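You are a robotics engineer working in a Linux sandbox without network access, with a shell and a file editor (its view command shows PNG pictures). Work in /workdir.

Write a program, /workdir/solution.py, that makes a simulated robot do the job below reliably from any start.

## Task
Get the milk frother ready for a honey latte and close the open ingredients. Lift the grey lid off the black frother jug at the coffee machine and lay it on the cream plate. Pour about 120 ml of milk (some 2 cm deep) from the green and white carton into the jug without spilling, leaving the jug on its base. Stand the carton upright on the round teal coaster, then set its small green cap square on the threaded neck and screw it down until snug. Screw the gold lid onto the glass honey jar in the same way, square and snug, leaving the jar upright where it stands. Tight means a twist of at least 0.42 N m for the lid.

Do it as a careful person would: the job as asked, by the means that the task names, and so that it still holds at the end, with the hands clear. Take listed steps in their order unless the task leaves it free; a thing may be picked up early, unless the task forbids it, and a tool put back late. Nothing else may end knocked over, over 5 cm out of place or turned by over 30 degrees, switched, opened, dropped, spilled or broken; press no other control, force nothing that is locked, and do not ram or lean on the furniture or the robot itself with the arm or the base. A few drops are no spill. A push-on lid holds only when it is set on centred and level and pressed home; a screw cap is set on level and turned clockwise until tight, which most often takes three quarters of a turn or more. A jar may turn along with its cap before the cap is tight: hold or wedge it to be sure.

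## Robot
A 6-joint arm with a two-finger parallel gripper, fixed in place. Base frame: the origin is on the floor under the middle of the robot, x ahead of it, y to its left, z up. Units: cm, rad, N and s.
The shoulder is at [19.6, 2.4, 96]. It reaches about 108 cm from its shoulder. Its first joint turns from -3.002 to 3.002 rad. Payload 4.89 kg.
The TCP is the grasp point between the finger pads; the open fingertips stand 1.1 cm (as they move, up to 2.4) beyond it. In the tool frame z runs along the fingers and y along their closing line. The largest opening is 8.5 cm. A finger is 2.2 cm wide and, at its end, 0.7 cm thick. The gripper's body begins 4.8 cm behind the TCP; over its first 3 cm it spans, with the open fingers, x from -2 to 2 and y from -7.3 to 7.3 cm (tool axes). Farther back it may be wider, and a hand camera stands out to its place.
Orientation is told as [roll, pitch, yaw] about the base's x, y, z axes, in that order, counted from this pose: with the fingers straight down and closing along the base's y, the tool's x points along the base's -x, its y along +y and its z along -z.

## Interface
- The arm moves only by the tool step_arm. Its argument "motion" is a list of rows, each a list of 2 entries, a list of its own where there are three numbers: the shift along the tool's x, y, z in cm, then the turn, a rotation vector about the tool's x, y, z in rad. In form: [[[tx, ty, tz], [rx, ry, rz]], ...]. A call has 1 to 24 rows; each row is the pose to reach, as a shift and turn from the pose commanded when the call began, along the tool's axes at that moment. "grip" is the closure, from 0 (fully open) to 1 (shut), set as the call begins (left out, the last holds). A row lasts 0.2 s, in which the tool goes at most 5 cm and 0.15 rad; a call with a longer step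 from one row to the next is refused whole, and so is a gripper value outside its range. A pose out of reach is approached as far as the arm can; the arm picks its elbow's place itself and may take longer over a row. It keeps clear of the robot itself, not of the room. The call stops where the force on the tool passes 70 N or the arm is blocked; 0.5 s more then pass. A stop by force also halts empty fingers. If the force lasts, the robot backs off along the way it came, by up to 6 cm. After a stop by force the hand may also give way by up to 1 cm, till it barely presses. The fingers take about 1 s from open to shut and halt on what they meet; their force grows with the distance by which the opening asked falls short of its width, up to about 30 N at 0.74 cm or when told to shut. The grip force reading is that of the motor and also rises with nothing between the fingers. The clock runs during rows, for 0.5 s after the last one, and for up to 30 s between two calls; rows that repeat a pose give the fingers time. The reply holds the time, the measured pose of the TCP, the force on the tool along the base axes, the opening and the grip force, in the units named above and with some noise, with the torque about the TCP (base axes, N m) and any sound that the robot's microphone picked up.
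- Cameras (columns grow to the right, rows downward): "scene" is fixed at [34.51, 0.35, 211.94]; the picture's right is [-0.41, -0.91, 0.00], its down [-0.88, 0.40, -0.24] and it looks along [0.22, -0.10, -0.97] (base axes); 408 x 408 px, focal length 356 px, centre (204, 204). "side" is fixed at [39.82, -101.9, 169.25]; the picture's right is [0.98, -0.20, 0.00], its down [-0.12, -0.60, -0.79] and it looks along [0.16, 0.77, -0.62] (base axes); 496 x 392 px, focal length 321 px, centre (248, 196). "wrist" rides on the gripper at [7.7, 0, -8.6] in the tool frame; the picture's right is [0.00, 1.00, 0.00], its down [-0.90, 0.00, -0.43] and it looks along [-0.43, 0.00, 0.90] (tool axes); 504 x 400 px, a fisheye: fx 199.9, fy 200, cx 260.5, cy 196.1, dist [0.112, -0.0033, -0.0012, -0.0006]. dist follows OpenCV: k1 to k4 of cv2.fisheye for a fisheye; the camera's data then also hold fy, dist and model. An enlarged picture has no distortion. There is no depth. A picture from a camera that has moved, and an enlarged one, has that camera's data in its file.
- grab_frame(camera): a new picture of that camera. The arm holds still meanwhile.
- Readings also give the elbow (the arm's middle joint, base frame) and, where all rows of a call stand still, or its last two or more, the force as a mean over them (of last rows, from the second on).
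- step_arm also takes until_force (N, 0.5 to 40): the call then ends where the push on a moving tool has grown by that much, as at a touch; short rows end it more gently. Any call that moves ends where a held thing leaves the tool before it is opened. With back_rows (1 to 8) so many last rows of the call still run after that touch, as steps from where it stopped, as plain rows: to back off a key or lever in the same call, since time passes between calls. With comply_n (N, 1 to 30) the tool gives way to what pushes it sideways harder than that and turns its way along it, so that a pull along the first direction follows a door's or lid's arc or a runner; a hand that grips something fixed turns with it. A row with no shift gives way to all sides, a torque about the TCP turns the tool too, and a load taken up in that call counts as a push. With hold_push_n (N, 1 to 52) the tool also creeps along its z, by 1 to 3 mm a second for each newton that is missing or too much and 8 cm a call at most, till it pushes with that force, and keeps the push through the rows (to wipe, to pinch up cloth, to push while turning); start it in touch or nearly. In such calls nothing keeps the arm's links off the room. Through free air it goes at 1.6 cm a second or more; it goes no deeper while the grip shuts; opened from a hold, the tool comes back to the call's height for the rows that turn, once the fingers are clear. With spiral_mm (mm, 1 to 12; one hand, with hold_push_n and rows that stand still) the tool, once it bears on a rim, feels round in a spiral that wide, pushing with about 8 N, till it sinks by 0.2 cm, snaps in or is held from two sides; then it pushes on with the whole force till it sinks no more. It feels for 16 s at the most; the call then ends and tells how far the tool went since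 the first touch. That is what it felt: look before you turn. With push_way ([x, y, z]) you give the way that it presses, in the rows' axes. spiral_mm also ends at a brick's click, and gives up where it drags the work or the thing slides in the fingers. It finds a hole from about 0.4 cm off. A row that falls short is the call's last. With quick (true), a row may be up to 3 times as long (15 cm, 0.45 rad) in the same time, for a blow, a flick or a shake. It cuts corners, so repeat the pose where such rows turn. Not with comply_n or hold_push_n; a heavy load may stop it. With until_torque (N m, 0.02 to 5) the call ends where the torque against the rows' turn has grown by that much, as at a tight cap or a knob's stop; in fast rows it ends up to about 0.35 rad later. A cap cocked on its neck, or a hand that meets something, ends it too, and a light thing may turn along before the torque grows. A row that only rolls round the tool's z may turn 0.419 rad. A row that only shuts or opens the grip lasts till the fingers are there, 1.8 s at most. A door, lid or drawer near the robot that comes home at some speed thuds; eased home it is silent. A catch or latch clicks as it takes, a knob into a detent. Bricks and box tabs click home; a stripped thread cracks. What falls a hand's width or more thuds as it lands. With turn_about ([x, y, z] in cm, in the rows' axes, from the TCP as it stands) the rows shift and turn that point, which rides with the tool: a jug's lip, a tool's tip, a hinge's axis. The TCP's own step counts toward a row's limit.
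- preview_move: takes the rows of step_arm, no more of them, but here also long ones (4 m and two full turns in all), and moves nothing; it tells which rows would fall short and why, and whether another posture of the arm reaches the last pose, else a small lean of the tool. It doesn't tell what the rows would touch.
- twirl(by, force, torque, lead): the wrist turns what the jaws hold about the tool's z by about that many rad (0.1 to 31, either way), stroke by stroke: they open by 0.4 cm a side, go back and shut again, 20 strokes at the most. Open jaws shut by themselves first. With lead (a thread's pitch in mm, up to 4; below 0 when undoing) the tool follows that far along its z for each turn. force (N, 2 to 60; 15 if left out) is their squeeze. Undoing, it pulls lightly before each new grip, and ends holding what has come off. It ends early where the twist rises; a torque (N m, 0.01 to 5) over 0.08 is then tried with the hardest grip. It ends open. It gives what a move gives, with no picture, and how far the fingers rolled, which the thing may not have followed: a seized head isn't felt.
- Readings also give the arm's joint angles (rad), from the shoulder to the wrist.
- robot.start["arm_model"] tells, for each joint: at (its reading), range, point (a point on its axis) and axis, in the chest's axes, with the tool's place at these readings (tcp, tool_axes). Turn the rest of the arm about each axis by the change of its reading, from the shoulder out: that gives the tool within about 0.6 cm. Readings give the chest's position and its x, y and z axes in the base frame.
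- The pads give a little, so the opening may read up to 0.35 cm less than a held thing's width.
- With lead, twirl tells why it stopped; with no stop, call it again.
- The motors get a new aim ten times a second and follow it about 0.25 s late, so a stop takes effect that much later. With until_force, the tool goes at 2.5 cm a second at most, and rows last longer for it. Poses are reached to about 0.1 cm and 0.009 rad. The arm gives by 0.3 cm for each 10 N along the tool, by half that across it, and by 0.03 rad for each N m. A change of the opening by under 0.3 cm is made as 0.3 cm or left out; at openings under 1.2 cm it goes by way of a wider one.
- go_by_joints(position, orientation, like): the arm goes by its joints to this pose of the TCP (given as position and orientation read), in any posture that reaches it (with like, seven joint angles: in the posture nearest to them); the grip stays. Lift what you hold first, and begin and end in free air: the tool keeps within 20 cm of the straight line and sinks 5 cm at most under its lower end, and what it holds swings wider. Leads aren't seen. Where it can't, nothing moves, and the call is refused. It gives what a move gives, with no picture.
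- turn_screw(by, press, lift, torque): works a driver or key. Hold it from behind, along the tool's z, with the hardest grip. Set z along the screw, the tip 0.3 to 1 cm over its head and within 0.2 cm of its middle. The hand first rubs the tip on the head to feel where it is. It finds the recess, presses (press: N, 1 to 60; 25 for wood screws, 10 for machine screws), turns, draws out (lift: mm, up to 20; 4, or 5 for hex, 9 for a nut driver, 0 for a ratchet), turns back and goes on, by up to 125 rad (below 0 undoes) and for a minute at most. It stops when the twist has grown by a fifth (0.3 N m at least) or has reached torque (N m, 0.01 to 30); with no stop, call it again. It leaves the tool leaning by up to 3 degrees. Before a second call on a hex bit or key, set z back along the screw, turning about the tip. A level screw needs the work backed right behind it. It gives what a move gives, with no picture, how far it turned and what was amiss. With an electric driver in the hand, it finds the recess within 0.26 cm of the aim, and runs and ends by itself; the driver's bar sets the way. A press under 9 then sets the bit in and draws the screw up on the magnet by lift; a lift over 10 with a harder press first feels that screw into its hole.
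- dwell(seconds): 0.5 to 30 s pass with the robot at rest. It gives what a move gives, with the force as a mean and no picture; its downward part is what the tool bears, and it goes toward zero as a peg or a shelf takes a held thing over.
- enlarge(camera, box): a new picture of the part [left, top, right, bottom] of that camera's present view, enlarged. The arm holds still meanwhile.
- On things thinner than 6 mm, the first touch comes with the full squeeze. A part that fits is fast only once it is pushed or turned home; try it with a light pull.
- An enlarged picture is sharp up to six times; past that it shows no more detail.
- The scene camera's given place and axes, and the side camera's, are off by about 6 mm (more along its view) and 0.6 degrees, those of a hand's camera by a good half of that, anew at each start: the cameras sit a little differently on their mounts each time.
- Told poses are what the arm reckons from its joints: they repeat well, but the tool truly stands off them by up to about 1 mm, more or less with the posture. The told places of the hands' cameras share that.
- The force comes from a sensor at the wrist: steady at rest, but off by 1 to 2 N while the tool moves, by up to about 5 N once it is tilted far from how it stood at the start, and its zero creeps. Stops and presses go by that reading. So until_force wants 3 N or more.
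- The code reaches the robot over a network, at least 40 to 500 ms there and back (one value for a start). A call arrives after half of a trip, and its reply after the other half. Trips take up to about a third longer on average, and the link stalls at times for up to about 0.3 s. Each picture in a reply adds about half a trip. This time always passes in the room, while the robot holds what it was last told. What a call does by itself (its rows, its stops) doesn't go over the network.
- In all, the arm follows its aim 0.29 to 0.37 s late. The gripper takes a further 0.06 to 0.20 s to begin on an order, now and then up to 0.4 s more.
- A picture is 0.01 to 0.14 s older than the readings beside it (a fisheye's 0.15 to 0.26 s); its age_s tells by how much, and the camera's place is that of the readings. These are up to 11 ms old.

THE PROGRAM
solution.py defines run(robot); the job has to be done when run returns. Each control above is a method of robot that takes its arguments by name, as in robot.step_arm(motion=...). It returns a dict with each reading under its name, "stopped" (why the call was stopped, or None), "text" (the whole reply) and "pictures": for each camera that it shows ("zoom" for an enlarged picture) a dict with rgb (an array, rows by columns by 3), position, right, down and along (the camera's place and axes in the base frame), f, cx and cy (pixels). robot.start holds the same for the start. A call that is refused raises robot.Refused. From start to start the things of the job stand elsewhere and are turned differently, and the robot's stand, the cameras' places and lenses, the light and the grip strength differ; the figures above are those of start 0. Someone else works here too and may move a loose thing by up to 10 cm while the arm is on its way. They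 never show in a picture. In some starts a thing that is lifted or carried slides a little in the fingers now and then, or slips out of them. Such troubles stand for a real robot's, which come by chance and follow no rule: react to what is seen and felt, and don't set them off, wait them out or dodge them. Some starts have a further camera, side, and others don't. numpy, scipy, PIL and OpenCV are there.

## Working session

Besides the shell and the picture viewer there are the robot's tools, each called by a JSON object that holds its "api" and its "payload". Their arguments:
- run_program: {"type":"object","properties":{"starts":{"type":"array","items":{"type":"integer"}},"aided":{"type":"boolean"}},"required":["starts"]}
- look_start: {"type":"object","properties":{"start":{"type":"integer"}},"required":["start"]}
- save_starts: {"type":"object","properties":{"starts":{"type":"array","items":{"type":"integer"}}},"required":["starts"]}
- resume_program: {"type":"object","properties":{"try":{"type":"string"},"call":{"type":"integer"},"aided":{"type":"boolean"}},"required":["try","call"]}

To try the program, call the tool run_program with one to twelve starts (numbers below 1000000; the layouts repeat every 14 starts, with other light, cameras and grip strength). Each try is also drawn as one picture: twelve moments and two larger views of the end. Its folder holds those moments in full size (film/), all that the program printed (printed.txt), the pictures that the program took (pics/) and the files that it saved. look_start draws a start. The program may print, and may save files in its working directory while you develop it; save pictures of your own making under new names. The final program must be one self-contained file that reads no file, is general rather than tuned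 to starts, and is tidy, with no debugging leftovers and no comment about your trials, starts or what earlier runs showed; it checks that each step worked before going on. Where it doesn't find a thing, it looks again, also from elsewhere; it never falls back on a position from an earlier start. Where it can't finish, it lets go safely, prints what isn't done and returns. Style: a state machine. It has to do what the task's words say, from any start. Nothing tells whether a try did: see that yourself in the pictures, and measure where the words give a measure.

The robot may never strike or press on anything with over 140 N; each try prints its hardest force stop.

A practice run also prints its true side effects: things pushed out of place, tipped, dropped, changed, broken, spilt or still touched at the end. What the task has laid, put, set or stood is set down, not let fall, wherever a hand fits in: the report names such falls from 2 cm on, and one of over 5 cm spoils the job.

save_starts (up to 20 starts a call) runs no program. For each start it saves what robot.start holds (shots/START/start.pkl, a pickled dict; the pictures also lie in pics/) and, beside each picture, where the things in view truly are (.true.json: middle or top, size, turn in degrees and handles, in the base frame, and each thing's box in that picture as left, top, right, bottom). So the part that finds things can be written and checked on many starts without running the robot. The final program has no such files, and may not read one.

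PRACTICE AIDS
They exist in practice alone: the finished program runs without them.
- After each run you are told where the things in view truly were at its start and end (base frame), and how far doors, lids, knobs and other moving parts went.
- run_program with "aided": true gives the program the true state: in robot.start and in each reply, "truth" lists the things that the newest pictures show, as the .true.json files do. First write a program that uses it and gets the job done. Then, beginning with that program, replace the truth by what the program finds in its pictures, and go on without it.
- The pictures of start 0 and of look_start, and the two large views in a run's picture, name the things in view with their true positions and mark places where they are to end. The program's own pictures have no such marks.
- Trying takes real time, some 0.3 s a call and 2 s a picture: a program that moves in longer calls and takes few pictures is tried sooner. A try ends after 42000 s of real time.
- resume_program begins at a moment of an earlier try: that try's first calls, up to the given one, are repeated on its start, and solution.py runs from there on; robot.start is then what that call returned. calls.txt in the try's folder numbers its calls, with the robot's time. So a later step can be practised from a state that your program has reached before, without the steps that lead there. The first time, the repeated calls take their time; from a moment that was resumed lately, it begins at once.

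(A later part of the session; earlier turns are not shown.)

```bash
cd /workdir; cat dev/job.py
```

```text
# ---------------------------------------------------------------- the job

LOOKOUTS = ([((50, -42, 134), 0.0), ((56, -22, 134), 0.0), ((56, 0, 134), 0.0), ((66, 4, 130), 1.4)],
            [((60, 0, 128), -1.2), ((66, -20, 126), 0.6), ((44, -16, 130), -1.4), ((52, -46, 126), -0.9)])
AZIMUTHS = np.arange(0, 2 * math.pi, math.pi / 16)
KNOB_PITCH, KNOB_WIDTH = math.radians(60), 2.55
CARTON_PITCH, CARTON_WIDTH, CARTON_GRASP = math.radians(27), 6.65, 12.0
CARTON_SQUEEZE = 6.3                 # opening asked for: a harder grip would crush the carton
HOLDING_PITCH = {"jug lid": KNOB_PITCH, "carton": CARTON_PITCH}


class Closure(NamedTuple):
    """A screw top and what it goes on."""
    name: str
    vessel: str
    width: float
    hold: float                      # height of the TCP over its lower edge
    mouth: float                     # of the vessel's rim over the vessel's place
    entry: float                     # how far it slips over the rim before the thread takes
    push: float
    snug: float                      # N m


CAP = Closure("cap", "carton", 2.7, 2.6, 0.0, 0.5, 12.0, 0.15)
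GOLD_LID = Closure("gold lid", "jar", 6.05, 2.2, 1.4, 0.83, 18.0, 0.16)


class Job:
    """The state machine: each state is a method that does one step, checks it and names the next state."""

    def __init__(self, robot):
        self.arm = Arm(robot)
        self.eyes = Eyes(self.arm)
        self.places = {}
        self.held, self.load = None, ()
        self.milk = 0.0

    # ------------------------------------------------------------ getting about

    def obstacles(self, *ignored):
        posts = [[place[0], place[1], KINDS[name].radius, place[2] + KINDS[name].rise]
                 for name, place in self.places.items() if name not in ignored and name != self.held]
        boxes = coffee_corner(self.places["jug"]) if "jug" in self.places else []
        return Obstacles(posts, boxes, self.arm.opening, self.load)

    def travel(self, goal):
        self.arm.go(*self.obstacles().route(self.arm.stance, goal))

    def facings(self, azimuth=None):
        """All azimuths, the nearest to this one (or to the present one) first."""
        azimuth = self.arm.stance.azimuth if azimuth is None else azimuth
        return sorted(azimuth + wrap(AZIMUTHS), key=lambda other: abs(other - azimuth))

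    def hover(self, target, height, lead=0.0, facing=None):
        """Go to a place with a good view: about `height` over the target and `lead` beyond it.

        The carton in the hand hides what is straight ahead, so it is held off to one side.
        """
        facings = self.facings(facing)
        pitch = HOLDING_PITCH.get(self.held, DOWNWARD)
        sides, lowest = ((16, -16), height) if self.held == "carton" else ((0,), 5)
        trials = sorted((abs(short) + abs(lower) + 4 * abs(azimuth - facings[0]), azimuth, short, lower, side)
                        for azimuth in facings for short in (-4, 0, 4, 8, 12, 16, 20) for lower in (-8, -4, 0, 4, 8)
                        for side in sides if height - lower >= lowest)
        options = ([stance_at(target + turn(azimuth * UP) @ [lead - short, side, height - lower], azimuth, pitch)]
                   for _, azimuth, short, lower, side in trials)
        self.travel(self.obstacles().choose(options)[0])

    # ------------------------------------------------------------ finding things

    def survey(self, names):
        """Look over the whole worktop for these things, from further places if one doesn't show."""
        views = []
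        for lookouts in LOOKOUTS:
            for position, azimuth in lookouts:
                self.travel(stance_at(np.array(position, float), azimuth, HOLDING_PITCH.get(self.held, DOWNWARD)))
                views.append(self.eyes.view())
            for name in list(names):
                kind = KINDS[name]
                level = self.places[name][2] if name in self.places else kind.level
                found = candidates(name, views[3:4] if name == "jug lid" else views, WORKTOP, level)
                fits = [(score, max((fit_outline(view, point, kind.edges, 1.5) for view in views),
                                    key=lambda fit: fit.support)) for point, score in found]
                score, fit = max(fits, key=lambda pair: pair[0] + pair[1].support, default=(0.0, None))
                if fit and score + fit.support > 1.1:
                    self.places[name] = fit.centre
                    names.remove(name)
            if not names:
                return
        raise Trouble("not found: " + ", ".join(names))

    def review(self, view):
        """Follow the loose things that this view shows to have been moved."""
        for name in ("carton", "jar", "plate", "coaster", "gold lid", "cap"):
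            place, edges = self.places[name], KINDS[name].edges
            if name != self.held and fit_outline(view, place, edges, 1.0).support < SURE:
                for point, score in candidates(name, [view], around(place, 13 + KINDS[name].radius), place[2]):
                    fit = fit_outline(view, point, edges, 1.5)
                    if score > 0.7 and fit.support > 0.8 and gap(fit.centre, place) < 13:
                        self.places[name] = fit.centre
                        break

    def spot(self, name):
        """Measure a thing from here, searching round where it was; tells whether it was seen."""
        kind = KINDS[name]
        view = self.eyes.view()
        self.review(view)
        guesses = [self.places[name]]
        if kind.score:
            guesses += [point for point, _ in candidates(name, [view], around(guesses[0], 15), guesses[0][2])]
        for guess in guesses:
            fit = self.eyes.measure(guess, kind.edges, 1.5)
            if fit.support > SURE:
                self.places[name] = fit.centre
                return True
        return False

    def locate(self, name, height, lead=0.0, facing=None):
        """Measure a thing from close by; where it doesn't show, look from other sides and then everywhere."""
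        misses = 0
        for _ in range(7):
            place = self.places[name]
            self.hover(place, height + 6 * (misses % 3), lead, facing)
            if self.spot(name):
                if gap(place, self.places[name]) < 2.5:
                    return self.places[name]
                continue
            misses += 1
            facing = self.arm.stance.azimuth + 2.0
            if misses == 3 and KINDS[name].score:
                self.survey([name])
        raise Trouble(f"the {name} can't be seen")

    def confirm(self, name):
        """A last look before touching a thing: it has to be where it was."""
        fit = self.eyes.measure(self.places[name], KINDS[name].edges)
        if fit.support < SURE:
            raise Trouble(f"the {name} is no longer where it was")
        self.places[name] = fit.centre
        return fit.centre

    # ------------------------------------------------------------ holding things

    def grasp(self, name, width, balls, squeeze=0.0):
        """Shut the fingers on a thing, which fills these balls (x, y, z, radius; base frame)."""
        self.arm.grip(squeeze)
        if abs(self.arm.opening - width) > 0.3 or self.arm.reply["grip_force"] < 6:
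            self.arm.grip(min(OPEN, width + 2.5))
            raise Trouble(f"the fingers missed the {name}")
        balls = np.array(balls)
        self.held, self.width = name, self.arm.opening
        self.load = np.c_[(balls[:, :3] - self.arm.position) @ self.arm.axes, balls[:, 3]]
        self.in_hand = self.arm.axes.T @ (self.places[name] - self.arm.position)

    def held_place(self):
        return self.arm.position + self.arm.axes @ self.in_hand

    def check_hold(self):
        if abs(self.arm.opening - self.width) > 0.6:
            raise Trouble(f"the {self.held} has left the fingers")

    def release(self, opening=OPEN):
        self.places[self.held] = self.held_place()
        self.held, self.load = None, ()
        self.arm.grip(opening)

    def set_down(self, drop, force):
        """Lower the held thing, which is about `drop` over what it is to stand on, until it bears."""
        self.arm.go(self.arm.stance.shifted((2.0 - drop) * UP), stride=2.0)
        if not self.arm.feel(-3.5 * UP, force, 0.25):
            raise Trouble(f"the {self.held} found no footing")

    # ------------------------------------------------------------ states

    def find_things(self):
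        self.survey([name for name, kind in KINDS.items() if kind.score])
        self.places["jug"] = at(self.places["jug lid"], KINDS["jug"].level)
        return self.calibrate_camera

    def calibrate_camera(self):
        """The carton's neck, seen at several turns of the hand, tells where the camera truly sits."""
        neck = self.locate("carton", 9.0)
        inward = -heading(math.atan2(neck[1], neck[0] - SHOULDER[0]))
        spots = [neck + back * inward + height * UP for back in (0, 2, 4, 6, 8) for height in (6.5, 5.0)]
        turns = (-2.1, 0.0, 2.1) if self.arm.joints[5] > 0 else (2.1, 0.0, -2.1)
        stances = self.obstacles("carton").choose(
            [[Stance(spot, solve_arm(spot, hand(0))[0][0] + angle) for angle in turns]
             for spot in spots if solve_arm(spot, hand(0))])
        shots = []
        for stance in stances:
            self.travel(stance)
            shots.append((self.eyes.zoom(neck, 3.0).picture, self.arm.axes))
        self.places["carton"] = self.eyes.calibrate(shots, neck, KINDS["carton"].edges)
        return self.take_jug_lid

    def take_jug_lid(self):
        self.arm.grip(5.5)
        lid = self.locate("jug lid", 9.0, -4.0, 0.8)
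        self.places["jug"] = at(lid, KINDS["jug"].level)
        grasps = (stance_at(lid + 3.1 * UP, azimuth, KNOB_PITCH) for azimuth in self.facings(0.5))
        above, grasp = self.obstacles("jug lid", "jug").choose([grasp.shifted(5 * UP), grasp] for grasp in grasps)
        self.travel(above)
        self.arm.go(grasp, stride=2.0)
        self.grasp("jug lid", KNOB_WIDTH, [np.r_[lid + 2.8 * heading(k * math.pi / 3) + UP, 2.2] for k in range(6)])
        self.arm.go(above, stride=1.5)
        self.check_hold()
        return self.lay_jug_lid

    def lay_jug_lid(self):
        plate = self.places["plate"]
        outward = math.atan2(plate[1], plate[0] - SHOULDER[0])
        plate = self.locate("plate", 22.0, 0.0, outward)
        rests = (stance_at(at(plate, COUNTER + 4.4), azimuth, KNOB_PITCH) for azimuth in self.facings())
        above, _ = self.obstacles("plate").choose([rest.shifted(7 * UP), rest] for rest in rests)
        self.travel(above)
        self.check_hold()
        self.confirm("plate")
        self.set_down(7.0, 4.0)
        self.release(5.5)
        self.arm.go(above, stride=2.0)
        self.eyes.view()
        return self.take_carton

    def take_carton(self):
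        self.arm.grip(OPEN)
        neck = self.locate("carton", 9.0)
        yaw = square_yaw(self.eyes.zoom(neck, 7.0), neck - (CARTON_HEIGHT - CARTON_BODY) * UP, CARTON_HALF)
        outward = math.atan2(neck[1], neck[0] - SHOULDER[0])
        faces = sorted(yaw + np.arange(4) * math.pi / 2, key=lambda azimuth: abs(wrap(azimuth - outward)))
        foot = neck - CARTON_HEIGHT * UP
        grasps = [stance_at(foot + CARTON_GRASP * UP - 0.6 * heading(face), face, CARTON_PITCH) for face in faces]
        before, grasp, lifted = self.obstacles("carton").choose(
            [[grasp.shifted(-9 * grasp.pose[1][:, 2]), grasp, grasp.shifted(6 * UP)] for grasp in grasps], ample=2.0)
        self.travel(before)
        self.eyes.view()
        self.arm.go(grasp, stride=2.0)
        empty_hand = self.arm.weigh()
        self.grasp("carton", CARTON_WIDTH, [np.r_[foot + height * UP, 4.9] for height in (3.5, 9, 14.5, 20)],
                   CARTON_SQUEEZE)
        self.eyes.view()
        self.arm.go(lifted, stride=1.5)
        self.in_carton = (self.arm.weigh() - empty_hand - CARTON_TARE) / MILK_WEIGHT
        self.check_hold()
        return self.pour

    def pouring_pose(self, tilt):
        """Tool pose with the carton tipped toward the jug's middle, its lip low but its shoulder off the rim."""
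        upright = hand(0, CARTON_PITCH)
        lip = self.in_hand + upright.T @ [0, SPOUT_BORE, 0]
        axes = turn([-tilt, 0, 0]) @ upright
        steep, early = max(tilt, 0.9), max(0.0, 1 - tilt / 0.9)
        height = 0.9 + (CARTON_HALF - SPOUT_BORE + 3.7 * max(math.cos(steep), 0)) / math.sin(steep)
        return self.places["jug"] + [0, -0.8 - 10 * early, height + 5 * early] - axes @ lip, axes

    def tip(self, start, end, swing):
        count = math.ceil(abs(end - start) / swing)
        return [self.pouring_pose(tilt) for tilt in np.linspace(start, end, count + 1)[1:]]

    def pour(self):
        wanted = DOSE - self.milk
        ready, tilt = tilt_for(self.in_carton + 90), tilt_for(self.in_carton - wanted - 140)
        if self.obstacles("jug").room(self.tip(0, tilt, 0.2)) < 0.3:
            raise Trouble("there is no room to pour")
        self.travel(stance_at(self.pouring_pose(0)[0], 0.0, CARTON_PITCH))
        self.check_hold()
        self.eyes.view()
        self.arm.follow(self.tip(0, ready, 0.09))
        self.arm.follow(self.tip(ready, tilt, 0.1))
        begun = self.arm.reply["clock"]
        log = []
        for _ in range(30):
            weight = self.arm.weigh()
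            log.append((self.arm.reply["clock"], weight))
            if len(log) > 2:
                rate = (log[-3][1] - log[-1][1]) / (log[-1][0] - log[-3][0]) / MILK_WEIGHT
                poured = (log[0][1] - weight) / MILK_WEIGHT + (log[0][0] - begun) * (log[0][1] - log[2][1]) / (log[2][0] - log[0][0]) / MILK_WEIGHT
                if poured + 1.8 * rate > wanted or rate < 2:
                    break
        self.log = ready, tilt, begun, log
        self.arm.follow(self.tip(tilt, ready, 0.13) + self.tip(ready, 0, 0.09))
        self.check_hold()
        return self.stand_carton

    def stand_carton(self):
        coaster = self.places["coaster"]
        outward = math.atan2(coaster[1], coaster[0] - SHOULDER[0])
        coaster = self.locate("coaster", CARTON_GRASP + 6, -10.0, outward)
        rests = (stance_at(coaster + CARTON_GRASP * UP - 0.6 * heading(azimuth), azimuth, CARTON_PITCH)
                 for azimuth in self.facings(outward))
        above, rest, clear = self.obstacles("coaster").choose(
            [rest.shifted(7 * UP), rest, rest.shifted(-9 * rest.pose[1][:, 2])] for rest in rests)
        self.travel(above)
        self.check_hold()
        self.set_down(7.0, 5.0)
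        self.release()
        self.places["carton"][2] = coaster[2] + CARTON_HEIGHT
        self.arm.go(clear, stride=2.0)
        self.eyes.view()
        return self.check_milk

    def check_milk(self):
        rim = self.locate("jug", 7.0, -1.0, 1.2)
        self.milk = milk_in_jug(self.eyes.zoom(rim - 4 * UP, 6.0), rim)
        return self.take_cap

    def take_top(self, top):
        self.arm.grip(top.width + 2.4)
        place = self.locate(top.name, 20.0)
        grasps = (stance_at(at(place, COUNTER + top.hold), azimuth) for azimuth in self.facings())
        above, grasp = self.obstacles(top.name).choose([grasp.shifted(5 * UP), grasp] for grasp in grasps)
        self.travel(above)
        place = self.confirm(top.name)
        self.arm.go(grasp._replace(position=at(place, grasp.position[2])), stride=2.0)
        self.grasp(top.name, top.width, [np.r_[place, top.width / 2]])
        self.eyes.zoom(self.held_place(), top.width / 2 + 1)
        self.arm.go(above, stride=1.5)
        self.check_hold()

    def screw_top(self, top):
        place = self.places[top.vessel]
        outward = math.atan2(place[1], place[0] - SHOULDER[0])
        height, lead = top.mouth + top.hold + 3.5, top.width + 0.5
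        first = self.locate(top.vessel, height, lead, outward - 1.75)
        self.hover(first, height, lead, self.arm.stance.azimuth + math.pi)
        second = self.confirm(top.vessel)
        self.log = first, second
        place = self.places[top.vessel] = (first + second) / 2
        self.check_hold()
        self.eyes.zoom(self.held_place(), top.width / 2 + 1)
        rim = place + (top.mouth + top.hold) * UP
        azimuth = solve_arm(rim, hand(0))[0][0] + 2.85
        on_rim = Stance(rim - hand(azimuth) @ (self.in_hand * [1, 0, 0]), azimuth)
        self.arm.go(on_rim.shifted(2.0 * UP))
        self.set_on(top, on_rim)
        self.arm.twist(3, 0.0, hold_push_n=top.push)
        while self.arm.joints[5] < 2.75:
            count = min(24, int((2.95 - self.arm.joints[5]) / 0.1))
            twist = max(0.0, self.arm.reply["torque"][2])
            if self.arm.twist(count, 0.1, hold_push_n=top.push, until_torque=max(0.03, top.snug - twist)):
                break
        self.release(top.width + 1.5)
        self.arm.go(self.arm.stance.shifted(3.2 * UP), stride=1.5)

    def set_on(self, top, on_rim):
        """Lower the top over the neck. Where it lands on the rim, the torque tells which way to shift it."""
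        for _ in range(7):
            self.arm.go(on_rim.shifted(0.5 * UP), stride=1.0)
            if not self.arm.feel(-2.0 * UP, 4.0, 0.15):
                raise Trouble(f"the {top.name} met nothing")
            before = np.r_[self.arm.reply["wrist_force"], self.arm.reply["torque"]]
            landed = self.arm.position
            self.arm.twist(4, 0.0, hold_push_n=10)
            if on_rim.position[2] - self.arm.position[2] > 0.6 * top.entry:
                return
            force, torque = np.split(np.r_[self.arm.reply["wrist_force"], self.arm.reply["torque"]] - before, 2)
            side = np.cross(UP, 100 * torque + top.hold * np.cross(UP, force))
            on_rim = Stance(at(landed + 0.14 * side / (np.linalg.norm(side) + 1e-6), on_rim.position[2]), on_rim.azimuth)
        raise Trouble(f"the {top.name} doesn't go over the neck")

    def take_cap(self):
        self.take_top(CAP)
        return self.screw_cap

    def screw_cap(self):
        self.screw_top(CAP)
        self.eyes.zoom(self.places["cap"], 3.0)
        return self.take_gold_lid

    def take_gold_lid(self):
        self.take_top(GOLD_LID)
        return self.screw_gold_lid

    def screw_gold_lid(self):
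        self.screw_top(GOLD_LID)
        return self.tighten_gold_lid

    def tighten_gold_lid(self):
        """Pressing the fingertips on the lid holds the jar on the worktop while they turn the lid."""
        self.arm.go(self.arm.stance.shifted(0.6 * UP)._replace(azimuth=self.arm.stance.azimuth + 1.0))
        self.arm.grip(2.6)
        if not self.arm.feel(-3.0 * UP, 6.0, 0.2):
            raise Trouble("the fingertips missed the gold lid")
        self.arm.twist(10, 0.0, hold_push_n=50)
        for _ in range(4):
            self.arm.twist(5, 0.02, hold_push_n=50)
            if self.arm.reply["torque"][2] > 0.5:
                break
        above = self.arm.stance.shifted(5 * UP)
        self.arm.move(self.arm.stance.line(above, 1.0))
        self.arm.go(above)
        self.eyes.zoom(self.places["gold lid"], 4.5)
        return self.withdraw

    def withdraw(self):
        self.travel(stance_at(np.array([45.0, -15.0, 132.0]), 0.0))

    def run(self):
        state = self.find_things
        while state:
            state = state()


def run(robot):
    Job(robot).run()
```

```bash
cd /workdir; cat dev/vis.py dev/fit.py dev/things.py dev/milk.py
```

```text
def greenness(rgb):
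    return (rgb[..., 1] - np.maximum(rgb[..., 0], rgb[..., 2])) / (rgb[..., 1] + 0.08)


def tealness(rgb):
    return (np.minimum(rgb[..., 1], rgb[..., 2]) - rgb[..., 0]) / (rgb.max(axis=-1) + 0.08)


def goldness(rgb):
    red, green, blue = np.moveaxis(rgb, -1, 0)
    return (green - blue - 1.5 * np.maximum(abs(red - 1.12 * green) - 0.12 * green, 0)) / (red + 0.08)


def redness(rgb):
    return (rgb[..., 0] - rgb[..., 1:].max(axis=-1)) / (rgb[..., 0] + 0.08)


def whiteness(rgb):
    return rgb.min(axis=-1)


def lightness(rgb):
    return 0.5 * np.log(rgb.mean(axis=-1) + 0.05)


def yellowness(rgb):
    return rgb[..., :2].min(axis=-1)


def vivid_green(rgb):
    return 2 * (rgb[..., 1] - np.maximum(rgb[..., 0], rgb[..., 2]))


def lack_of(cue):
    return lambda rgb: -cue(rgb)


def ramp(value, low, high):
    return np.clip((value - low) / (high - low), 0, 1)


class Plan:
    """A level patch of the room, as a grid on which pictures are laid."""

    def __init__(self, bounds, height, cell):
        self.cell = cell
        x, y = np.meshgrid(np.arange(bounds[0], bounds[1], cell), np.arange(bounds[2], bounds[3], cell),
                           indexing="ij")
        self.points = np.dstack([x, y, np.full(x.shape, height)])

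    def offsets(self, reach):
        span = np.arange(-math.ceil(reach / self.cell), math.ceil(reach / self.cell) + 1) * self.cell
        return np.meshgrid(span, span, indexing="ij")

    def ring_mean(self, values, inner, outer):
        radius = np.hypot(*self.offsets(outer))
        ring = ((radius >= inner) & (radius <= outer)).astype(np.float32)
        return cv2.filter2D(values.astype(np.float32), -1, ring / ring.sum(), borderType=cv2.BORDER_REPLICATE)

    def circle_score(self, values, radius, faint):
        """How well the edges run along a circle of this radius round each cell (0 to 1)."""
        smooth = ndimage.gaussian_filter(values, 0.8)
        edge = np.gradient(smooth, axis=0) + 1j * np.gradient(smooth, axis=1)
        way = edge ** 2 / (abs(edge) ** 2 + faint ** 2)
        x, y = self.offsets(radius + 3 * self.cell)
        ring = np.exp(-((np.hypot(x, y) - radius) / self.cell) ** 2)
        wanted = np.exp(2j * np.arctan2(y, x)) * ring / ring.sum()
        return sum(cv2.filter2D(part(way).astype(np.float32), -1, part(wanted).astype(np.float32),
                                borderType=cv2.BORDER_CONSTANT) for part in (np.real, np.imag))

    def peaks(self, score, least, count=3):
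        """The best separate places of a score, as (point, score)."""
        found = []
        score = score.copy()
        while len(found) < count and score.max() > least:
            cell = np.unravel_index(score.argmax(), score.shape)
            found.append((self.points[cell].copy(), float(score[cell])))
            score[np.linalg.norm(self.points - self.points[cell], axis=2) < 4] = -1
        return found


def disc_score(cue, low, high, radius):
    """Score of a plain disc that stands out from what lies round it."""
    def score(plan, rgb):
        like = ramp(cue(rgb), low, high)
        return plan.ring_mean(like, 0, 0.9 * radius) - plan.ring_mean(like, 1.1 * radius + 0.5, 1.3 * radius + 1.5)
    return score


def plate_score(plan, rgb):
    white = whiteness(rgb)
    like = ramp(white / max(np.percentile(white, 98), 0.6), 0.7, 0.9)
    contrast = plan.ring_mean(like, 6.5, 9.0) - plan.ring_mean(like, 10.0, 11.5)
    return 0.5 * contrast + 0.7 * plan.circle_score(lightness(rgb), 9.4, 0.02)


def carton_score(plan, rgb):
    green = ramp(greenness(rgb), 0.05, 0.2)
    return np.minimum(plan.ring_mean(green, 2.2, 3.2), 1 - plan.ring_mean(green, 0, 1.5)) \
        - 0.7 * plan.ring_mean(green, 5.2, 6.2)


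def jar_score(plan, rgb):
    honey = plan.ring_mean(ramp(redness(rgb), 0.1, 0.35), 0, 2.2)
    collar = yellowness(rgb)
    ring = ramp(plan.ring_mean(collar, 2.45, 2.95) - plan.ring_mean(collar, 1.5, 2.2), 0, 0.3)
    return np.sqrt(np.maximum(honey, 0) * ring)


def jug_score(plan, rgb):
    light = lightness(rgb)
    dark = 1 - ramp(plan.ring_mean(rgb.max(axis=-1), 0, 4.0), 0.6, 0.85)
    contrast = plan.ring_mean(light, 3.0, 4.2) - plan.ring_mean(light, 4.9, 5.6)
    return plan.circle_score(light, 4.55, 0.012) * dark + 0.6 * np.clip(contrast, -0.25, 0.15)


class Edge(NamedTuple):
    """A level circle round a thing's axis, across which `cue` falls on the way out."""
    radius: float
    height: float                    # above the thing's reference height
    cue: Callable
    near: float = 0.0                # the arc that shows, in rad from the side next to the camera
    far: float = math.pi


class Fit(NamedTuple):
    centre: np.ndarray
    support: float                   # share of the outline that was seen
    growth: float                    # by what part it looks too large


def edge_strength(view, centre, edge, offsets):
    """Spokes of an edge's arc, and how sharply the cue falls at each offset along each spoke."""
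    angles = np.linspace(-math.pi, math.pi, 72, endpoint=False) + math.pi / 72
    angles = angles[(abs(angles) >= edge.near) & (abs(angles) <= edge.far)]
    angles += math.atan2(*(view.position - centre)[1::-1])
    spokes = np.array([heading(angle) for angle in angles])
    rgb, shown = view.sample(centre + edge.height * UP + spokes[:, None] * (edge.radius + offsets)[:, None])
    return spokes, -ndimage.gaussian_filter1d(edge.cue(rgb), 2.0, axis=1, order=1) * shown


def fit_outline(view, guess, edges, reach):
    """Finds a round thing within `reach` of the guess."""
    centre = np.array(guess, float)
    size = max(edge.radius for edge in edges)
    pixel = np.linalg.norm(view.position - centre) / view.focal[0]
    cell = max(size / 100, pixel / 2)

    span = np.arange(-reach, reach + cell, 2 * cell)
    shifts = np.dstack(np.meshgrid(span, span)).reshape(-1, 2)
    votes = np.zeros(len(shifts))
    for edge in edges:
        offsets = np.arange(-1.5 * reach, 1.5 * reach + cell, cell)
        spokes, strength = edge_strength(view, centre, edge, offsets)
        strength = ndimage.maximum_filter1d(strength / (abs(strength) + 0.02), 5, axis=1)
        along = shifts @ spokes[:, :2].T
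        out = along + np.sqrt(np.maximum(edge.radius ** 2 - (shifts ** 2).sum(axis=1)[:, None] + along ** 2, 0))
        index = np.clip(np.rint((out - edge.radius - offsets[0]) / cell).astype(int), 0, len(offsets) - 1)
        votes += strength[np.arange(len(spokes)), index].sum(axis=1)
    centre[:2] += shifts[votes.argmax()]

    offsets = np.arange(-12, 13) * cell
    for _ in range(3):
        found = [edge_strength(view, centre, edge, offsets) for edge in edges]
        radii = np.hstack([np.full(len(part[0]), edge.radius) for part, edge in zip(found, edges)])
        spokes, strength = np.vstack([part[0] for part in found]), np.vstack([part[1] for part in found])
        strength = np.maximum(strength, 0) * np.exp(-(offsets / (8 * cell)) ** 2)
        crest = np.maximum(strength - 0.7 * strength.max(axis=1, keepdims=True), 0) + 1e-12
        out = crest @ offsets / crest.sum(axis=1)
        clear = strength.max(axis=1) > 0.008
        model = np.c_[spokes[:, :2], radii / size]
        miss = out
        for _ in range(6):
            weight = clear / (1 + (miss / (1.5 * cell)) ** 2)
            fit = np.linalg.solve(model.T @ (model * weight[:, None]) + np.diag([0.1, 0.1, 1]), model.T @ (weight * out))
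            miss = out - model @ fit
        centre[:2] += fit[:2]
    support = np.mean(clear & (abs(miss) < 2 * cell) & (abs(fit[2]) < 6 * cell))
    return Fit(centre, float(support), fit[2] / size)


def square_yaw(view, centre, half):
    """Turn of the green, level square round `centre`, within a quarter turn."""
    yaws = np.arange(0, math.pi / 2, 0.01)
    along = np.linspace(-0.8 * half, 0.8 * half, 15)[:, None]
    score = np.zeros(len(yaws))
    for side in range(4):
        out = np.array([heading(yaw + side * math.pi / 2) for yaw in yaws])[:, None]
        for beyond in (-0.3, -0.15, 0.15, 0.3):
            rgb, _ = view.sample(centre + (half + beyond) * out + along * np.cross(UP, out))
            score -= np.sign(beyond) * ramp(greenness(rgb), 0, 0.3).mean(axis=1)
    return yaws[ndimage.gaussian_filter1d(score, 3, mode="wrap").argmax()]


# ---------------------------------------------------------------- the things

class Kind(NamedTuple):
    """How a thing looks. Its place is the point of its axis at the height of its main outline."""
    level: float                     # height of that point where the thing is first found
    radius: float                    # of the upright cylinder that holds the thing
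    rise: float                      # of its top over that point
    edges: list
    score: Callable = None           # finds it in a picture laid on a Plan
    cell: float = 0.25
    sunk: float = 0.0                # how far that Plan lies under the point


KINDS = {
    "carton": Kind(COUNTER + 23.3, 4.9, 0.4, [Edge(1.6, -1.03, whiteness, 0, 2.2), Edge(1.06, 0, whiteness, 2.75),
                                              Edge(0.935, 0, lack_of(whiteness), 0, 0.9)], carton_score, 0.3, 1.4),
    "jar": Kind(COUNTER + 8.4, 3.6, 1.8, [Edge(2.99, 0, yellowness), Edge(2.68, 0, lack_of(yellowness), 1.2)],
                jar_score, 0.25, -0.3),
    "gold lid": Kind(COUNTER + 1.5, 3.1, 0, [Edge(2.98, 0, yellowness)], disc_score(goldness, 0.15, 0.3, 3.05), 0.3),
    "cap": Kind(COUNTER + 1.0, 1.4, 0.1, [Edge(1.29, 0, vivid_green, 1.7), Edge(1.35, -0.95, vivid_green, 0, 1.3)],
                disc_score(greenness, 0.08, 0.22, 1.35), 0.25, 0.1),
    "plate": Kind(COUNTER + 1.9, 9.5, 0.4, [Edge(9.45, 0, whiteness)], plate_score, 0.5),
    "coaster": Kind(COUNTER + 0.8, 5.0, 0, [Edge(5.0, 0, tealness, 1.6), Edge(5.0, -0.8, tealness, 0, 1.5)],
                    disc_score(tealness, 0.1, 0.3, 5.0), 0.4),
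    "jug lid": Kind(COUNTER + 25.5, 4.6, 2.9, [Edge(4.58, 0, lightness), Edge(1.22, 2.65, lack_of(lightness), 0.9)],
                    jug_score),
    "jug": Kind(COUNTER + 25.3, 5.3, 0, [Edge(4.45, 0, lightness, 0, 2.6), Edge(4.2, 0, lack_of(lightness), 1.0)]),
}
SURE = 0.65                          # share of an outline that has to show for a thing to count as seen


def candidates(name, views, bounds, level):
    """Likely places of a thing, as (point, score): what the two best of the views agree on."""
    kind = KINDS[name]
    plan = Plan(bounds, level - kind.sunk, kind.cell)
    scores = []
    for view in views:
        rgb, shown = view.sample(plan.points)
        rgb[~shown] = 0.25
        scores.append(kind.score(plan, rgb) * shown)
    return [(at(point, level), score) for point, score in plan.peaks(np.sort(scores, axis=0)[-2:].mean(axis=0), 0.25)]


def around(place, reach):
    return place[0] - reach, place[0] + reach, place[1] - reach, place[1] + reach


class Eyes:
    """The wrist camera."""

    def __init__(self, arm):
        self.arm = arm
        self.mount = np.zeros(3)     # how far it truly sits from its told place, in the tool's axes
        self.lens = View(arm.robot.start["pictures"]["wrist"])
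        self.lens_pose = arm.position, arm.axes

    def view(self):
        return View(self.arm.robot.grab_frame(camera="wrist")["pictures"]["wrist"], self.arm.axes @ self.mount)

    def zoom(self, middle, radius):
        position, axes = self.lens_pose
        box = self.lens.box(position + axes @ (self.arm.axes.T @ (middle - self.arm.position) - self.mount), radius)
        return View(self.arm.robot.enlarge(camera="wrist", box=box)["pictures"]["zoom"], self.arm.axes @ self.mount)

    def measure(self, guess, edges, reach=1.2):
        size = max(edge.radius for edge in edges)
        return fit_outline(self.zoom(guess, 1.1 * size + reach), guess, edges, reach)

    def calibrate(self, shots, guess, edges):
        """Sets the mount so that (picture, tool axes) taken at several turns of the hand agree on one thing."""
        mount = self.mount.copy()
        for _ in range(3):
            views = [View(picture, axes @ mount) for picture, axes in shots]
            fits = [fit_outline(view, guess, edges, 1.4) for view in views]
            model = np.vstack([np.c_[np.eye(2), -axes[:2, :2]] for _, axes in shots])
            seen = np.hstack([fit.centre[:2] for fit in fits])
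            solved = np.linalg.lstsq(model, seen, rcond=None)[0]
            mount += np.r_[solved[2:], np.mean([fit.growth * (view.position[2] - guess[2])
                                                for fit, view in zip(fits, views)])]
            guess = at(solved, guess[2])
        if min(fit.support for fit in fits) < SURE or abs(model @ solved - seen).max() > 0.12:
            raise Trouble("the views from several sides don't agree")
        self.mount = mount
        return guess


# ---------------------------------------------------------------- milk

DOSE = 120.0                         # ml
MILK_WEIGHT = 0.0101                 # N for each ml
JUG_BORE, JUG_DEPTH = 4.17, 11.95
CARTON_HALF, CARTON_BODY, CARTON_HEIGHT, SPOUT_BORE, CARTON_TARE = 3.45, 21.8, 23.3, 0.94, 0.3


def retained(tilt):
    """Milk (ml) that stays under the lip of the carton at this tilt."""
    heights = np.linspace(0, CARTON_BODY, 100)
    dry = SPOUT_BORE - (CARTON_HEIGHT - heights) / math.tan(tilt)
    inside = CARTON_HALF - 0.05
    return np.clip(inside - dry, 0, 2 * inside).mean() * CARTON_BODY * 2 * inside


def tilt_for(volume):
    tilts = np.radians(np.arange(45.0, 100.0, 0.25))
    return float(np.interp(-volume, [-retained(tilt) for tilt in tilts], tilts))


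def milk_in_jug(view, rim):
    """Milk (ml) in the jug, from where its surface meets the far wall."""
    depths = np.arange(6.0, JUG_DEPTH + 1.0, 0.03)
    away = math.atan2(*(rim - view.position)[1::-1])
    spokes = np.array([heading(away + angle) for angle in np.linspace(-0.5, 0.5, 41)])
    rgb, _ = view.sample(rim + JUG_BORE * spokes[:, None] - depths[:, None] * UP)
    change = abs(ndimage.gaussian_filter1d(lightness(rgb), 2.5, axis=1, order=1))
    depth = depths[(change / (change + 0.01)).mean(axis=0).argmax()]
    return math.pi * JUG_BORE ** 2 * (JUG_DEPTH - depth)
```

```bash
cd /workdir; cat dev/debug.py dev/nopour.py dev/dump.py dev/pics.py dev/resume.py dev/build.sh; ls runs | tail -30; ls runs/015_start29
```

```text
# ======== dev only
import pickle, traceback, inspect, time
class Spy:
    def __init__(s, robot):
        s._r=robot; s.start=robot.start; s.Refused=robot.Refused; s.truth={}; s.rec=[]; s.state='-'; s.n=0; s.job=None; s._t(robot.start)
    def _t(s,d):
        for t in d.get('truth',[]):
            n=t['name']
            if n=='lid': n='gold' if max(t['size'])>4 else 'cap'
            s.truth[n]=t
    def __getattr__(s,name):
        f=getattr(s._r,name)
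        def call(**k):
            import copy; snap=copy.deepcopy({a:b for a,b in s.job.__dict__.items() if a not in('arm','eyes') and not callable(b)}); snap['mount']=s.job.eyes.mount.copy()
            d=f(**k); s.n+=1; s._t(d)
            e=dict(n=s.n,snap=snap,state=s.state,call=name,by=[x.function for x in inspect.stack()[1:5]],args=k,reply={a:b for a,b in d.items() if a not in('truth','pictures')},truth={n:s.truth[n] for n in TN.values() if n in s.truth})
            if name in('grab_frame','enlarge'):
                p=dict(list(d['pictures'].values())[0]); p['rgb']=cv2.imencode('.png',p['rgb'])[1]; e['pic']=p; a=s.job.arm; e['tcp']=a.position; e['axes']=a.axes; e['mount']=s.job.eyes.mount.copy(); e['places']={a:b.copy() for a,b in s.job.places.items()}
            s.rec.append(e); return d
        return call
TN={'carton':'milk carton','jar':'preserve jar','gold lid':'gold','cap':'cap','plate':'side plate','coaster':'coaster','jug lid':'frother lid','jug':'frother jug'}
LOG=[]
def log(*a): LOG.append(' '.join(str(x) for x in a))
def spy_on(job,spy):
    import functools
    def wrapst(n):
        f=getattr(job,n)
        @functools.wraps(f)
        def g():
            spy.state=n; t=time.process_time()
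            try: return f()
            except Exception as e:
                log('  !!',n,repr(e),'@',[(x.name,x.lineno) for x in traceback.extract_tb(e.__traceback__)][1:4]); print('!!',n,str(e)[:90]); raise
            finally:
                err=' '.join('%s %.2f'%(k,gap(p,spy.truth[TN[k]]['centre'])) for k,p in job.places.items() if TN[k] in spy.truth and k!=job.held and gap(p,spy.truth[TN[k]]['centre'])>0.3)
                log(n,'call',spy.n,'t %.0f'%job.arm.reply['clock'],'cpu %.1f'%(time.process_time()-t),err)
        setattr(job,n,g)
    for n in STATES: 
        if hasattr(job,n): wrapst(n)
STATES='find_things calibrate_camera take_jug_lid lay_jug_lid take_carton pour stand_carton check_milk take_cap screw_cap take_gold_lid screw_gold_lid tighten_gold_lid withdraw'.split()
def run(robot):
    spy=Spy(robot); job=Job(spy); spy.job=job; spy_on(job,spy)
    try: job.run()
    except Exception as e: log(traceback.format_exc())
    save(job,spy)
def save(job,spy):
    print('milk %.0f carton %.0f t %.0f'%(job.milk,getattr(job,'in_carton',0),job.arm.reply['clock']))
    open('log.txt','w').write('\n'.join(LOG)+'\n'); pickle.dump(dict(rec=spy.rec,pour=getattr(job,'log',None),in_carton=getattr(job,'in_carton',0),milk=job.milk),open('rec.pkl','wb'))
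def _pour(self):
    self.travel(stance_at(self.pouring_pose(0)[0], 0.0, CARTON_PITCH)); self.eyes.view()
    self.arm.follow(self.tip(0,0.9,0.1)+self.tip(0.9,0,0.1)); self.check_hold(); self.milk=DOSE
    return self.stand_carton
Job.pour=_pour
Job.check_milk=lambda self: self.take_cap
import pickle,sys,numpy as np,glob
# dump.py dirglob (state | from to) [truthkey]
key=sys.argv[-1] if len(sys.argv)>3 and not sys.argv[-1].isdigit() else None
for D in sorted(glob.glob('/workdir/runs/'+sys.argv[1])):
    print(D.split('/')[-1])
    for e in pickle.load(open(D+'/rec.pkl','rb'))['rec']:
        if (sys.argv[2].isdigit() and int(sys.argv[2])<=e['n']<=int(sys.argv[3])) or e['state'] in sys.argv[2].split(','):
            r=e['reply']
            if 'pic' in e: print(e['n'],e['call'],e['by'][1]); continue
            a={k:(round(v,2) if isinstance(v,float) else v) for k,v in e['args'].items() if k!='motion'}
            t=e['truth'].get(key) if key else None
            print(e['n'],e['by'][1],len(e['args'].get('motion',[])),*['%s=%s'%(k[:9],v) for k,v in a.items()],'t%.1f'%r['clock'],np.round(r['position'],2).tolist(),'q6 %.2f'%r['joint angles'][6],'F',np.round(r.get('mean force',r['wrist_force']),1).tolist(),'Tz %.2f'%r['torque'][2],'w %.2f g %.0f'%(r['width'],r['grip_force']),(r['stopped'] or '')[:60],r.get('sound',''),(t['centre'],t['yaw'],t['tilt']) if t else '')
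import pickle,sys,cv2,numpy as np
cols,S=int(sys.argv[1]),int(sys.argv[2]); ims=[]
for a in sys.argv[3:]:
    d,ns=a.split(':'); rec=pickle.load(open('/workdir/runs/'+d+'/rec.pkl','rb'))['rec']
    for e in rec:
        if 'pic' in e and (str(e['n']) in ns.split(',') or e['by'][1] in ns.split(',')):
            im=cv2.imdecode(e['pic']['rgb'],1)[:,:,::-1]; k=S/max(im.shape[:2]); im=cv2.resize(im,None,fx=k,fy=k,interpolation=cv2.INTER_AREA)
            c=np.zeros((S,S,3),np.uint8); c[:im.shape[0],:im.shape[1]]=im[:S,:S]; cv2.putText(c,'%s %d %s'%(d.split('start')[-1],e['n'],e['by'][1]),(2,12),0,.4,(0,0,255)); ims.append(c)
while len(ims)%cols: ims.append(np.zeros_like(ims[0]))
cv2.imwrite('/workdir/dev/m.png',np.vstack([np.hstack(ims[i:i+cols]) for i in range(0,len(ims),cols)]))
import pickle,sys,os,base64,numpy as np
D,n,snip=sys.argv[1],int(sys.argv[2]),sys.argv[3]
d=pickle.load(open('/workdir/runs/%s/rec.pkl'%D,'rb')); rec=d['rec']
pics=[e for e in rec if 'pic' in e and e['n']<=n]; snap=dict(places=pics[-1]['places'],mount=pics[-1]['mount'])
mv=[e for e in rec if 'pic' not in e and e['n']<=n][-1]
if 'snap' in rec[n]: snap=rec[n]['snap']
w=[e for e in pics if e['call']=='grab_frame'][-1]; lens=dict(w['pic']); lens['rgb']=np.zeros((400,504,3),np.uint8)
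import zlib
blob=base64.b64encode(zlib.compress(pickle.dumps((snap,lens,w['tcp'],w['axes'],mv['reply'])))).decode()
os.system('sh /workdir/dev/build.sh debug >/dev/null')
open('/workdir/solution.py','a').write('''
import base64,zlib
def run(robot):
    snap,lens,tcp,axes,reply=pickle.loads(zlib.decompress(base64.b64decode("%s")))
    spy=Spy(robot); spy.n=%d; spy.start=dict(reply,pictures={'wrist':lens}); job=Job(spy); spy.job=job; spy_on(job,spy)
    job.eyes.lens_pose=tcp,axes; job.eyes.mount=snap.pop('mount'); job.__dict__.update(snap)
    try: experiment(job,job.arm,spy)
    except Exception as e: log(traceback.format_exc()); print(traceback.format_exc()[-400:])
    save(job,spy)
'''%(blob,n)+open(snip).read())
cd /workdir/dev; cat core.py cam.py vis.py fit.py things.py milk.py job.py > ../solution.py
for f in "$@"; do cat $f.py >> ../solution.py; done
cd ..; python -c "import solution" && wc -l solution.py
010_start2
011_start1
011_start3
012_start14
012_start16
012_start18
012_start19
012_start20
012_start21
012_start22
012_start23
012_start24
012_start25
012_start26
012_start27
013_start0
013_start11
013_start3
013_start4
014_start3
015_start28
015_start29
015_start30
015_start31
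015_start32
015_start33
015_start34
015_start35
015_start36
015_start37
calls.txt
film
film.png
log.txt
pics
printed.txt
rec.pkl
solution.py
```

```bash
cd /workdir; for s in 28 29 30 31 32 33 34 35 36 37; do echo "== $s"; grep -v "^ *File\|^    \|Traceback\|^$" runs/015_start$s/log.txt | cut -c1-170 | tail -8; done
```

```text
== 28
stand_carton call 66 t 135 cpu 0.4 jar 0.83
check_milk call 66 t 135 cpu 0.0 jar 0.83
take_cap call 76 t 153 cpu 0.3 jar 0.83
screw_cap call 94 t 198 cpu 0.5 jar 0.83
take_gold_lid call 104 t 217 cpu 0.4 jar 0.83
  !! screw_gold_lid Trouble('the gold lid met nothing') @ [('screw_gold_lid', 1031), ('screw_top', 991), ('set_on', 1006)]
screw_gold_lid call 114 t 241 cpu 0.4 
<run_path>.Trouble: the gold lid met nothing
== 29
take_carton call 49 t 98 cpu 0.3 
pour call 52 t 107 cpu 0.1 
stand_carton call 61 t 126 cpu 0.2 
check_milk call 61 t 126 cpu 0.0 
take_cap call 71 t 144 cpu 0.3 
  !! screw_cap Trouble("the cap doesn't go over the neck") @ [('screw_cap', 1022), ('screw_top', 991), ('set_on', 1015)]
screw_cap call 101 t 203 cpu 0.6 
<run_path>.Trouble: the cap doesn't go over the neck
== 30
stand_carton call 62 t 113 cpu 0.2 jar 0.32 jug lid 1.82
check_milk call 62 t 113 cpu 0.0 jar 0.32 jug lid 1.82
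take_cap call 72 t 128 cpu 0.3 jar 0.32 jug lid 1.82
screw_cap call 90 t 170 cpu 0.4 jar 0.32 jug lid 1.82
take_gold_lid call 100 t 187 cpu 0.3 jar 0.32 jug lid 1.82
screw_gold_lid call 116 t 230 cpu 0.5 jug lid 1.82
tighten_gold_lid call 125 t 249 cpu 0.1 jug lid 1.82
withdraw call 126 t 253 cpu 0.0 jug lid 1.82
== 31
check_milk call 63 t 122 cpu 0.0 
take_cap call 73 t 138 cpu 0.3 
screw_cap call 91 t 183 cpu 0.5 
take_gold_lid call 101 t 200 cpu 0.3 
screw_gold_lid call 117 t 242 cpu 0.5 
  !! tighten_gold_lid Trouble('the arm was stopped in row 4: the held thing left the tool; the commanded pose is now the measured one') @ [('tighten_gold_lid', 1047), ('g
tighten_gold_lid call 127 t 267 cpu 0.1 
<run_path>.Trouble: the arm was stopped in row 4: the held thing left the tool; the commanded pose is now the measured one
== 32
stand_carton call 65 t 112 cpu 0.4 jar 0.76 gold lid 0.31 cap 0.38
check_milk call 65 t 112 cpu 0.0 jar 0.76 gold lid 0.31 cap 0.38
take_cap call 75 t 125 cpu 0.3 jar 0.76 gold lid 0.31
screw_cap call 93 t 163 cpu 0.4 jar 0.76 gold lid 0.31
take_gold_lid call 103 t 178 cpu 0.3 jar 0.76
screw_gold_lid call 119 t 217 cpu 0.5 
tighten_gold_lid call 130 t 238 cpu 0.1 
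withdraw call 131 t 241 cpu 0.0 
== 33
check_milk call 62 t 108 cpu 0.0 jar 0.65 gold lid 0.48 cap 0.39
take_cap call 72 t 121 cpu 0.3 jar 0.65 gold lid 0.48
screw_cap call 90 t 161 cpu 0.5 jar 0.65 gold lid 0.48
take_gold_lid call 101 t 178 cpu 0.3 jar 0.65
screw_gold_lid call 117 t 216 cpu 0.5 
  !! tighten_gold_lid Trouble('the arm was stopped in row 4: the held thing left the tool; the commanded pose is now the measured one') @ [('tighten_gold_lid', 1047), ('g
tighten_gold_lid call 127 t 238 cpu 0.1 
<run_path>.Trouble: the arm was stopped in row 4: the held thing left the tool; the commanded pose is now the measured one
== 34
calibrate_camera call 17 t 29 cpu 0.4 jar 0.31 plate 0.43 jug lid 0.43 jug 0.43
take_jug_lid call 26 t 48 cpu 0.2 jar 0.31 plate 0.43
lay_jug_lid call 36 t 64 cpu 0.2 jar 0.31
take_carton call 49 t 85 cpu 0.3 jar 0.31
pour call 52 t 92 cpu 0.1 jar 0.31
  !! stand_carton Trouble('the arm fell short of its aim') @ [('stand_carton', 944), ('locate', 780), ('hover', 724)]
stand_carton call 54 t 98 cpu 0.0 jar 0.31
<run_path>.Trouble: the arm fell short of its aim
== 35
take_carton call 49 t 84 cpu 0.3 
pour call 52 t 92 cpu 0.1 
stand_carton call 61 t 108 cpu 0.2 
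check_milk call 61 t 108 cpu 0.0 
take_cap call 71 t 126 cpu 0.3 
  !! screw_cap Trouble("the cap doesn't go over the neck") @ [('screw_cap', 1022), ('screw_top', 991), ('set_on', 1015)]
screw_cap call 101 t 182 cpu 0.7 carton 0.66
<run_path>.Trouble: the cap doesn't go over the neck
== 36
find_things call 8 t 15 cpu 1.1 carton 0.84 gold lid 0.34 plate 0.37 jug lid 0.67 jug 0.67
calibrate_camera call 17 t 33 cpu 0.4 gold lid 0.34 plate 0.37 jug lid 0.67 jug 0.67
take_jug_lid call 26 t 54 cpu 0.2 gold lid 0.34 plate 0.37
lay_jug_lid call 36 t 72 cpu 0.3 gold lid 0.34
take_carton call 50 t 98 cpu 0.3 gold lid 0.34
  !! pour Trouble('the arm fell short of its aim') @ [('_pour', 1113), ('travel', 704), ('go', 283)]
pour call 51 t 99 cpu 0.0 gold lid 0.34
<run_path>.Trouble: the arm fell short of its aim
== 37
take_carton call 49 t 80 cpu 0.3 jar 0.34
pour call 52 t 88 cpu 0.1 jar 0.52
stand_carton call 61 t 102 cpu 0.2 jar 0.90 coaster 0.42
check_milk call 61 t 102 cpu 0.0 jar 0.90 coaster 0.42
take_cap call 71 t 119 cpu 0.3 jar 0.90 coaster 0.42
  !! screw_cap Trouble("the cap doesn't go over the neck") @ [('screw_cap', 1022), ('screw_top', 991), ('set_on', 1015)]
screw_cap call 101 t 170 cpu 0.5 carton 0.64 jar 0.90 coaster 0.42
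<run_path>.Trouble: the cap doesn't go over the neck
```

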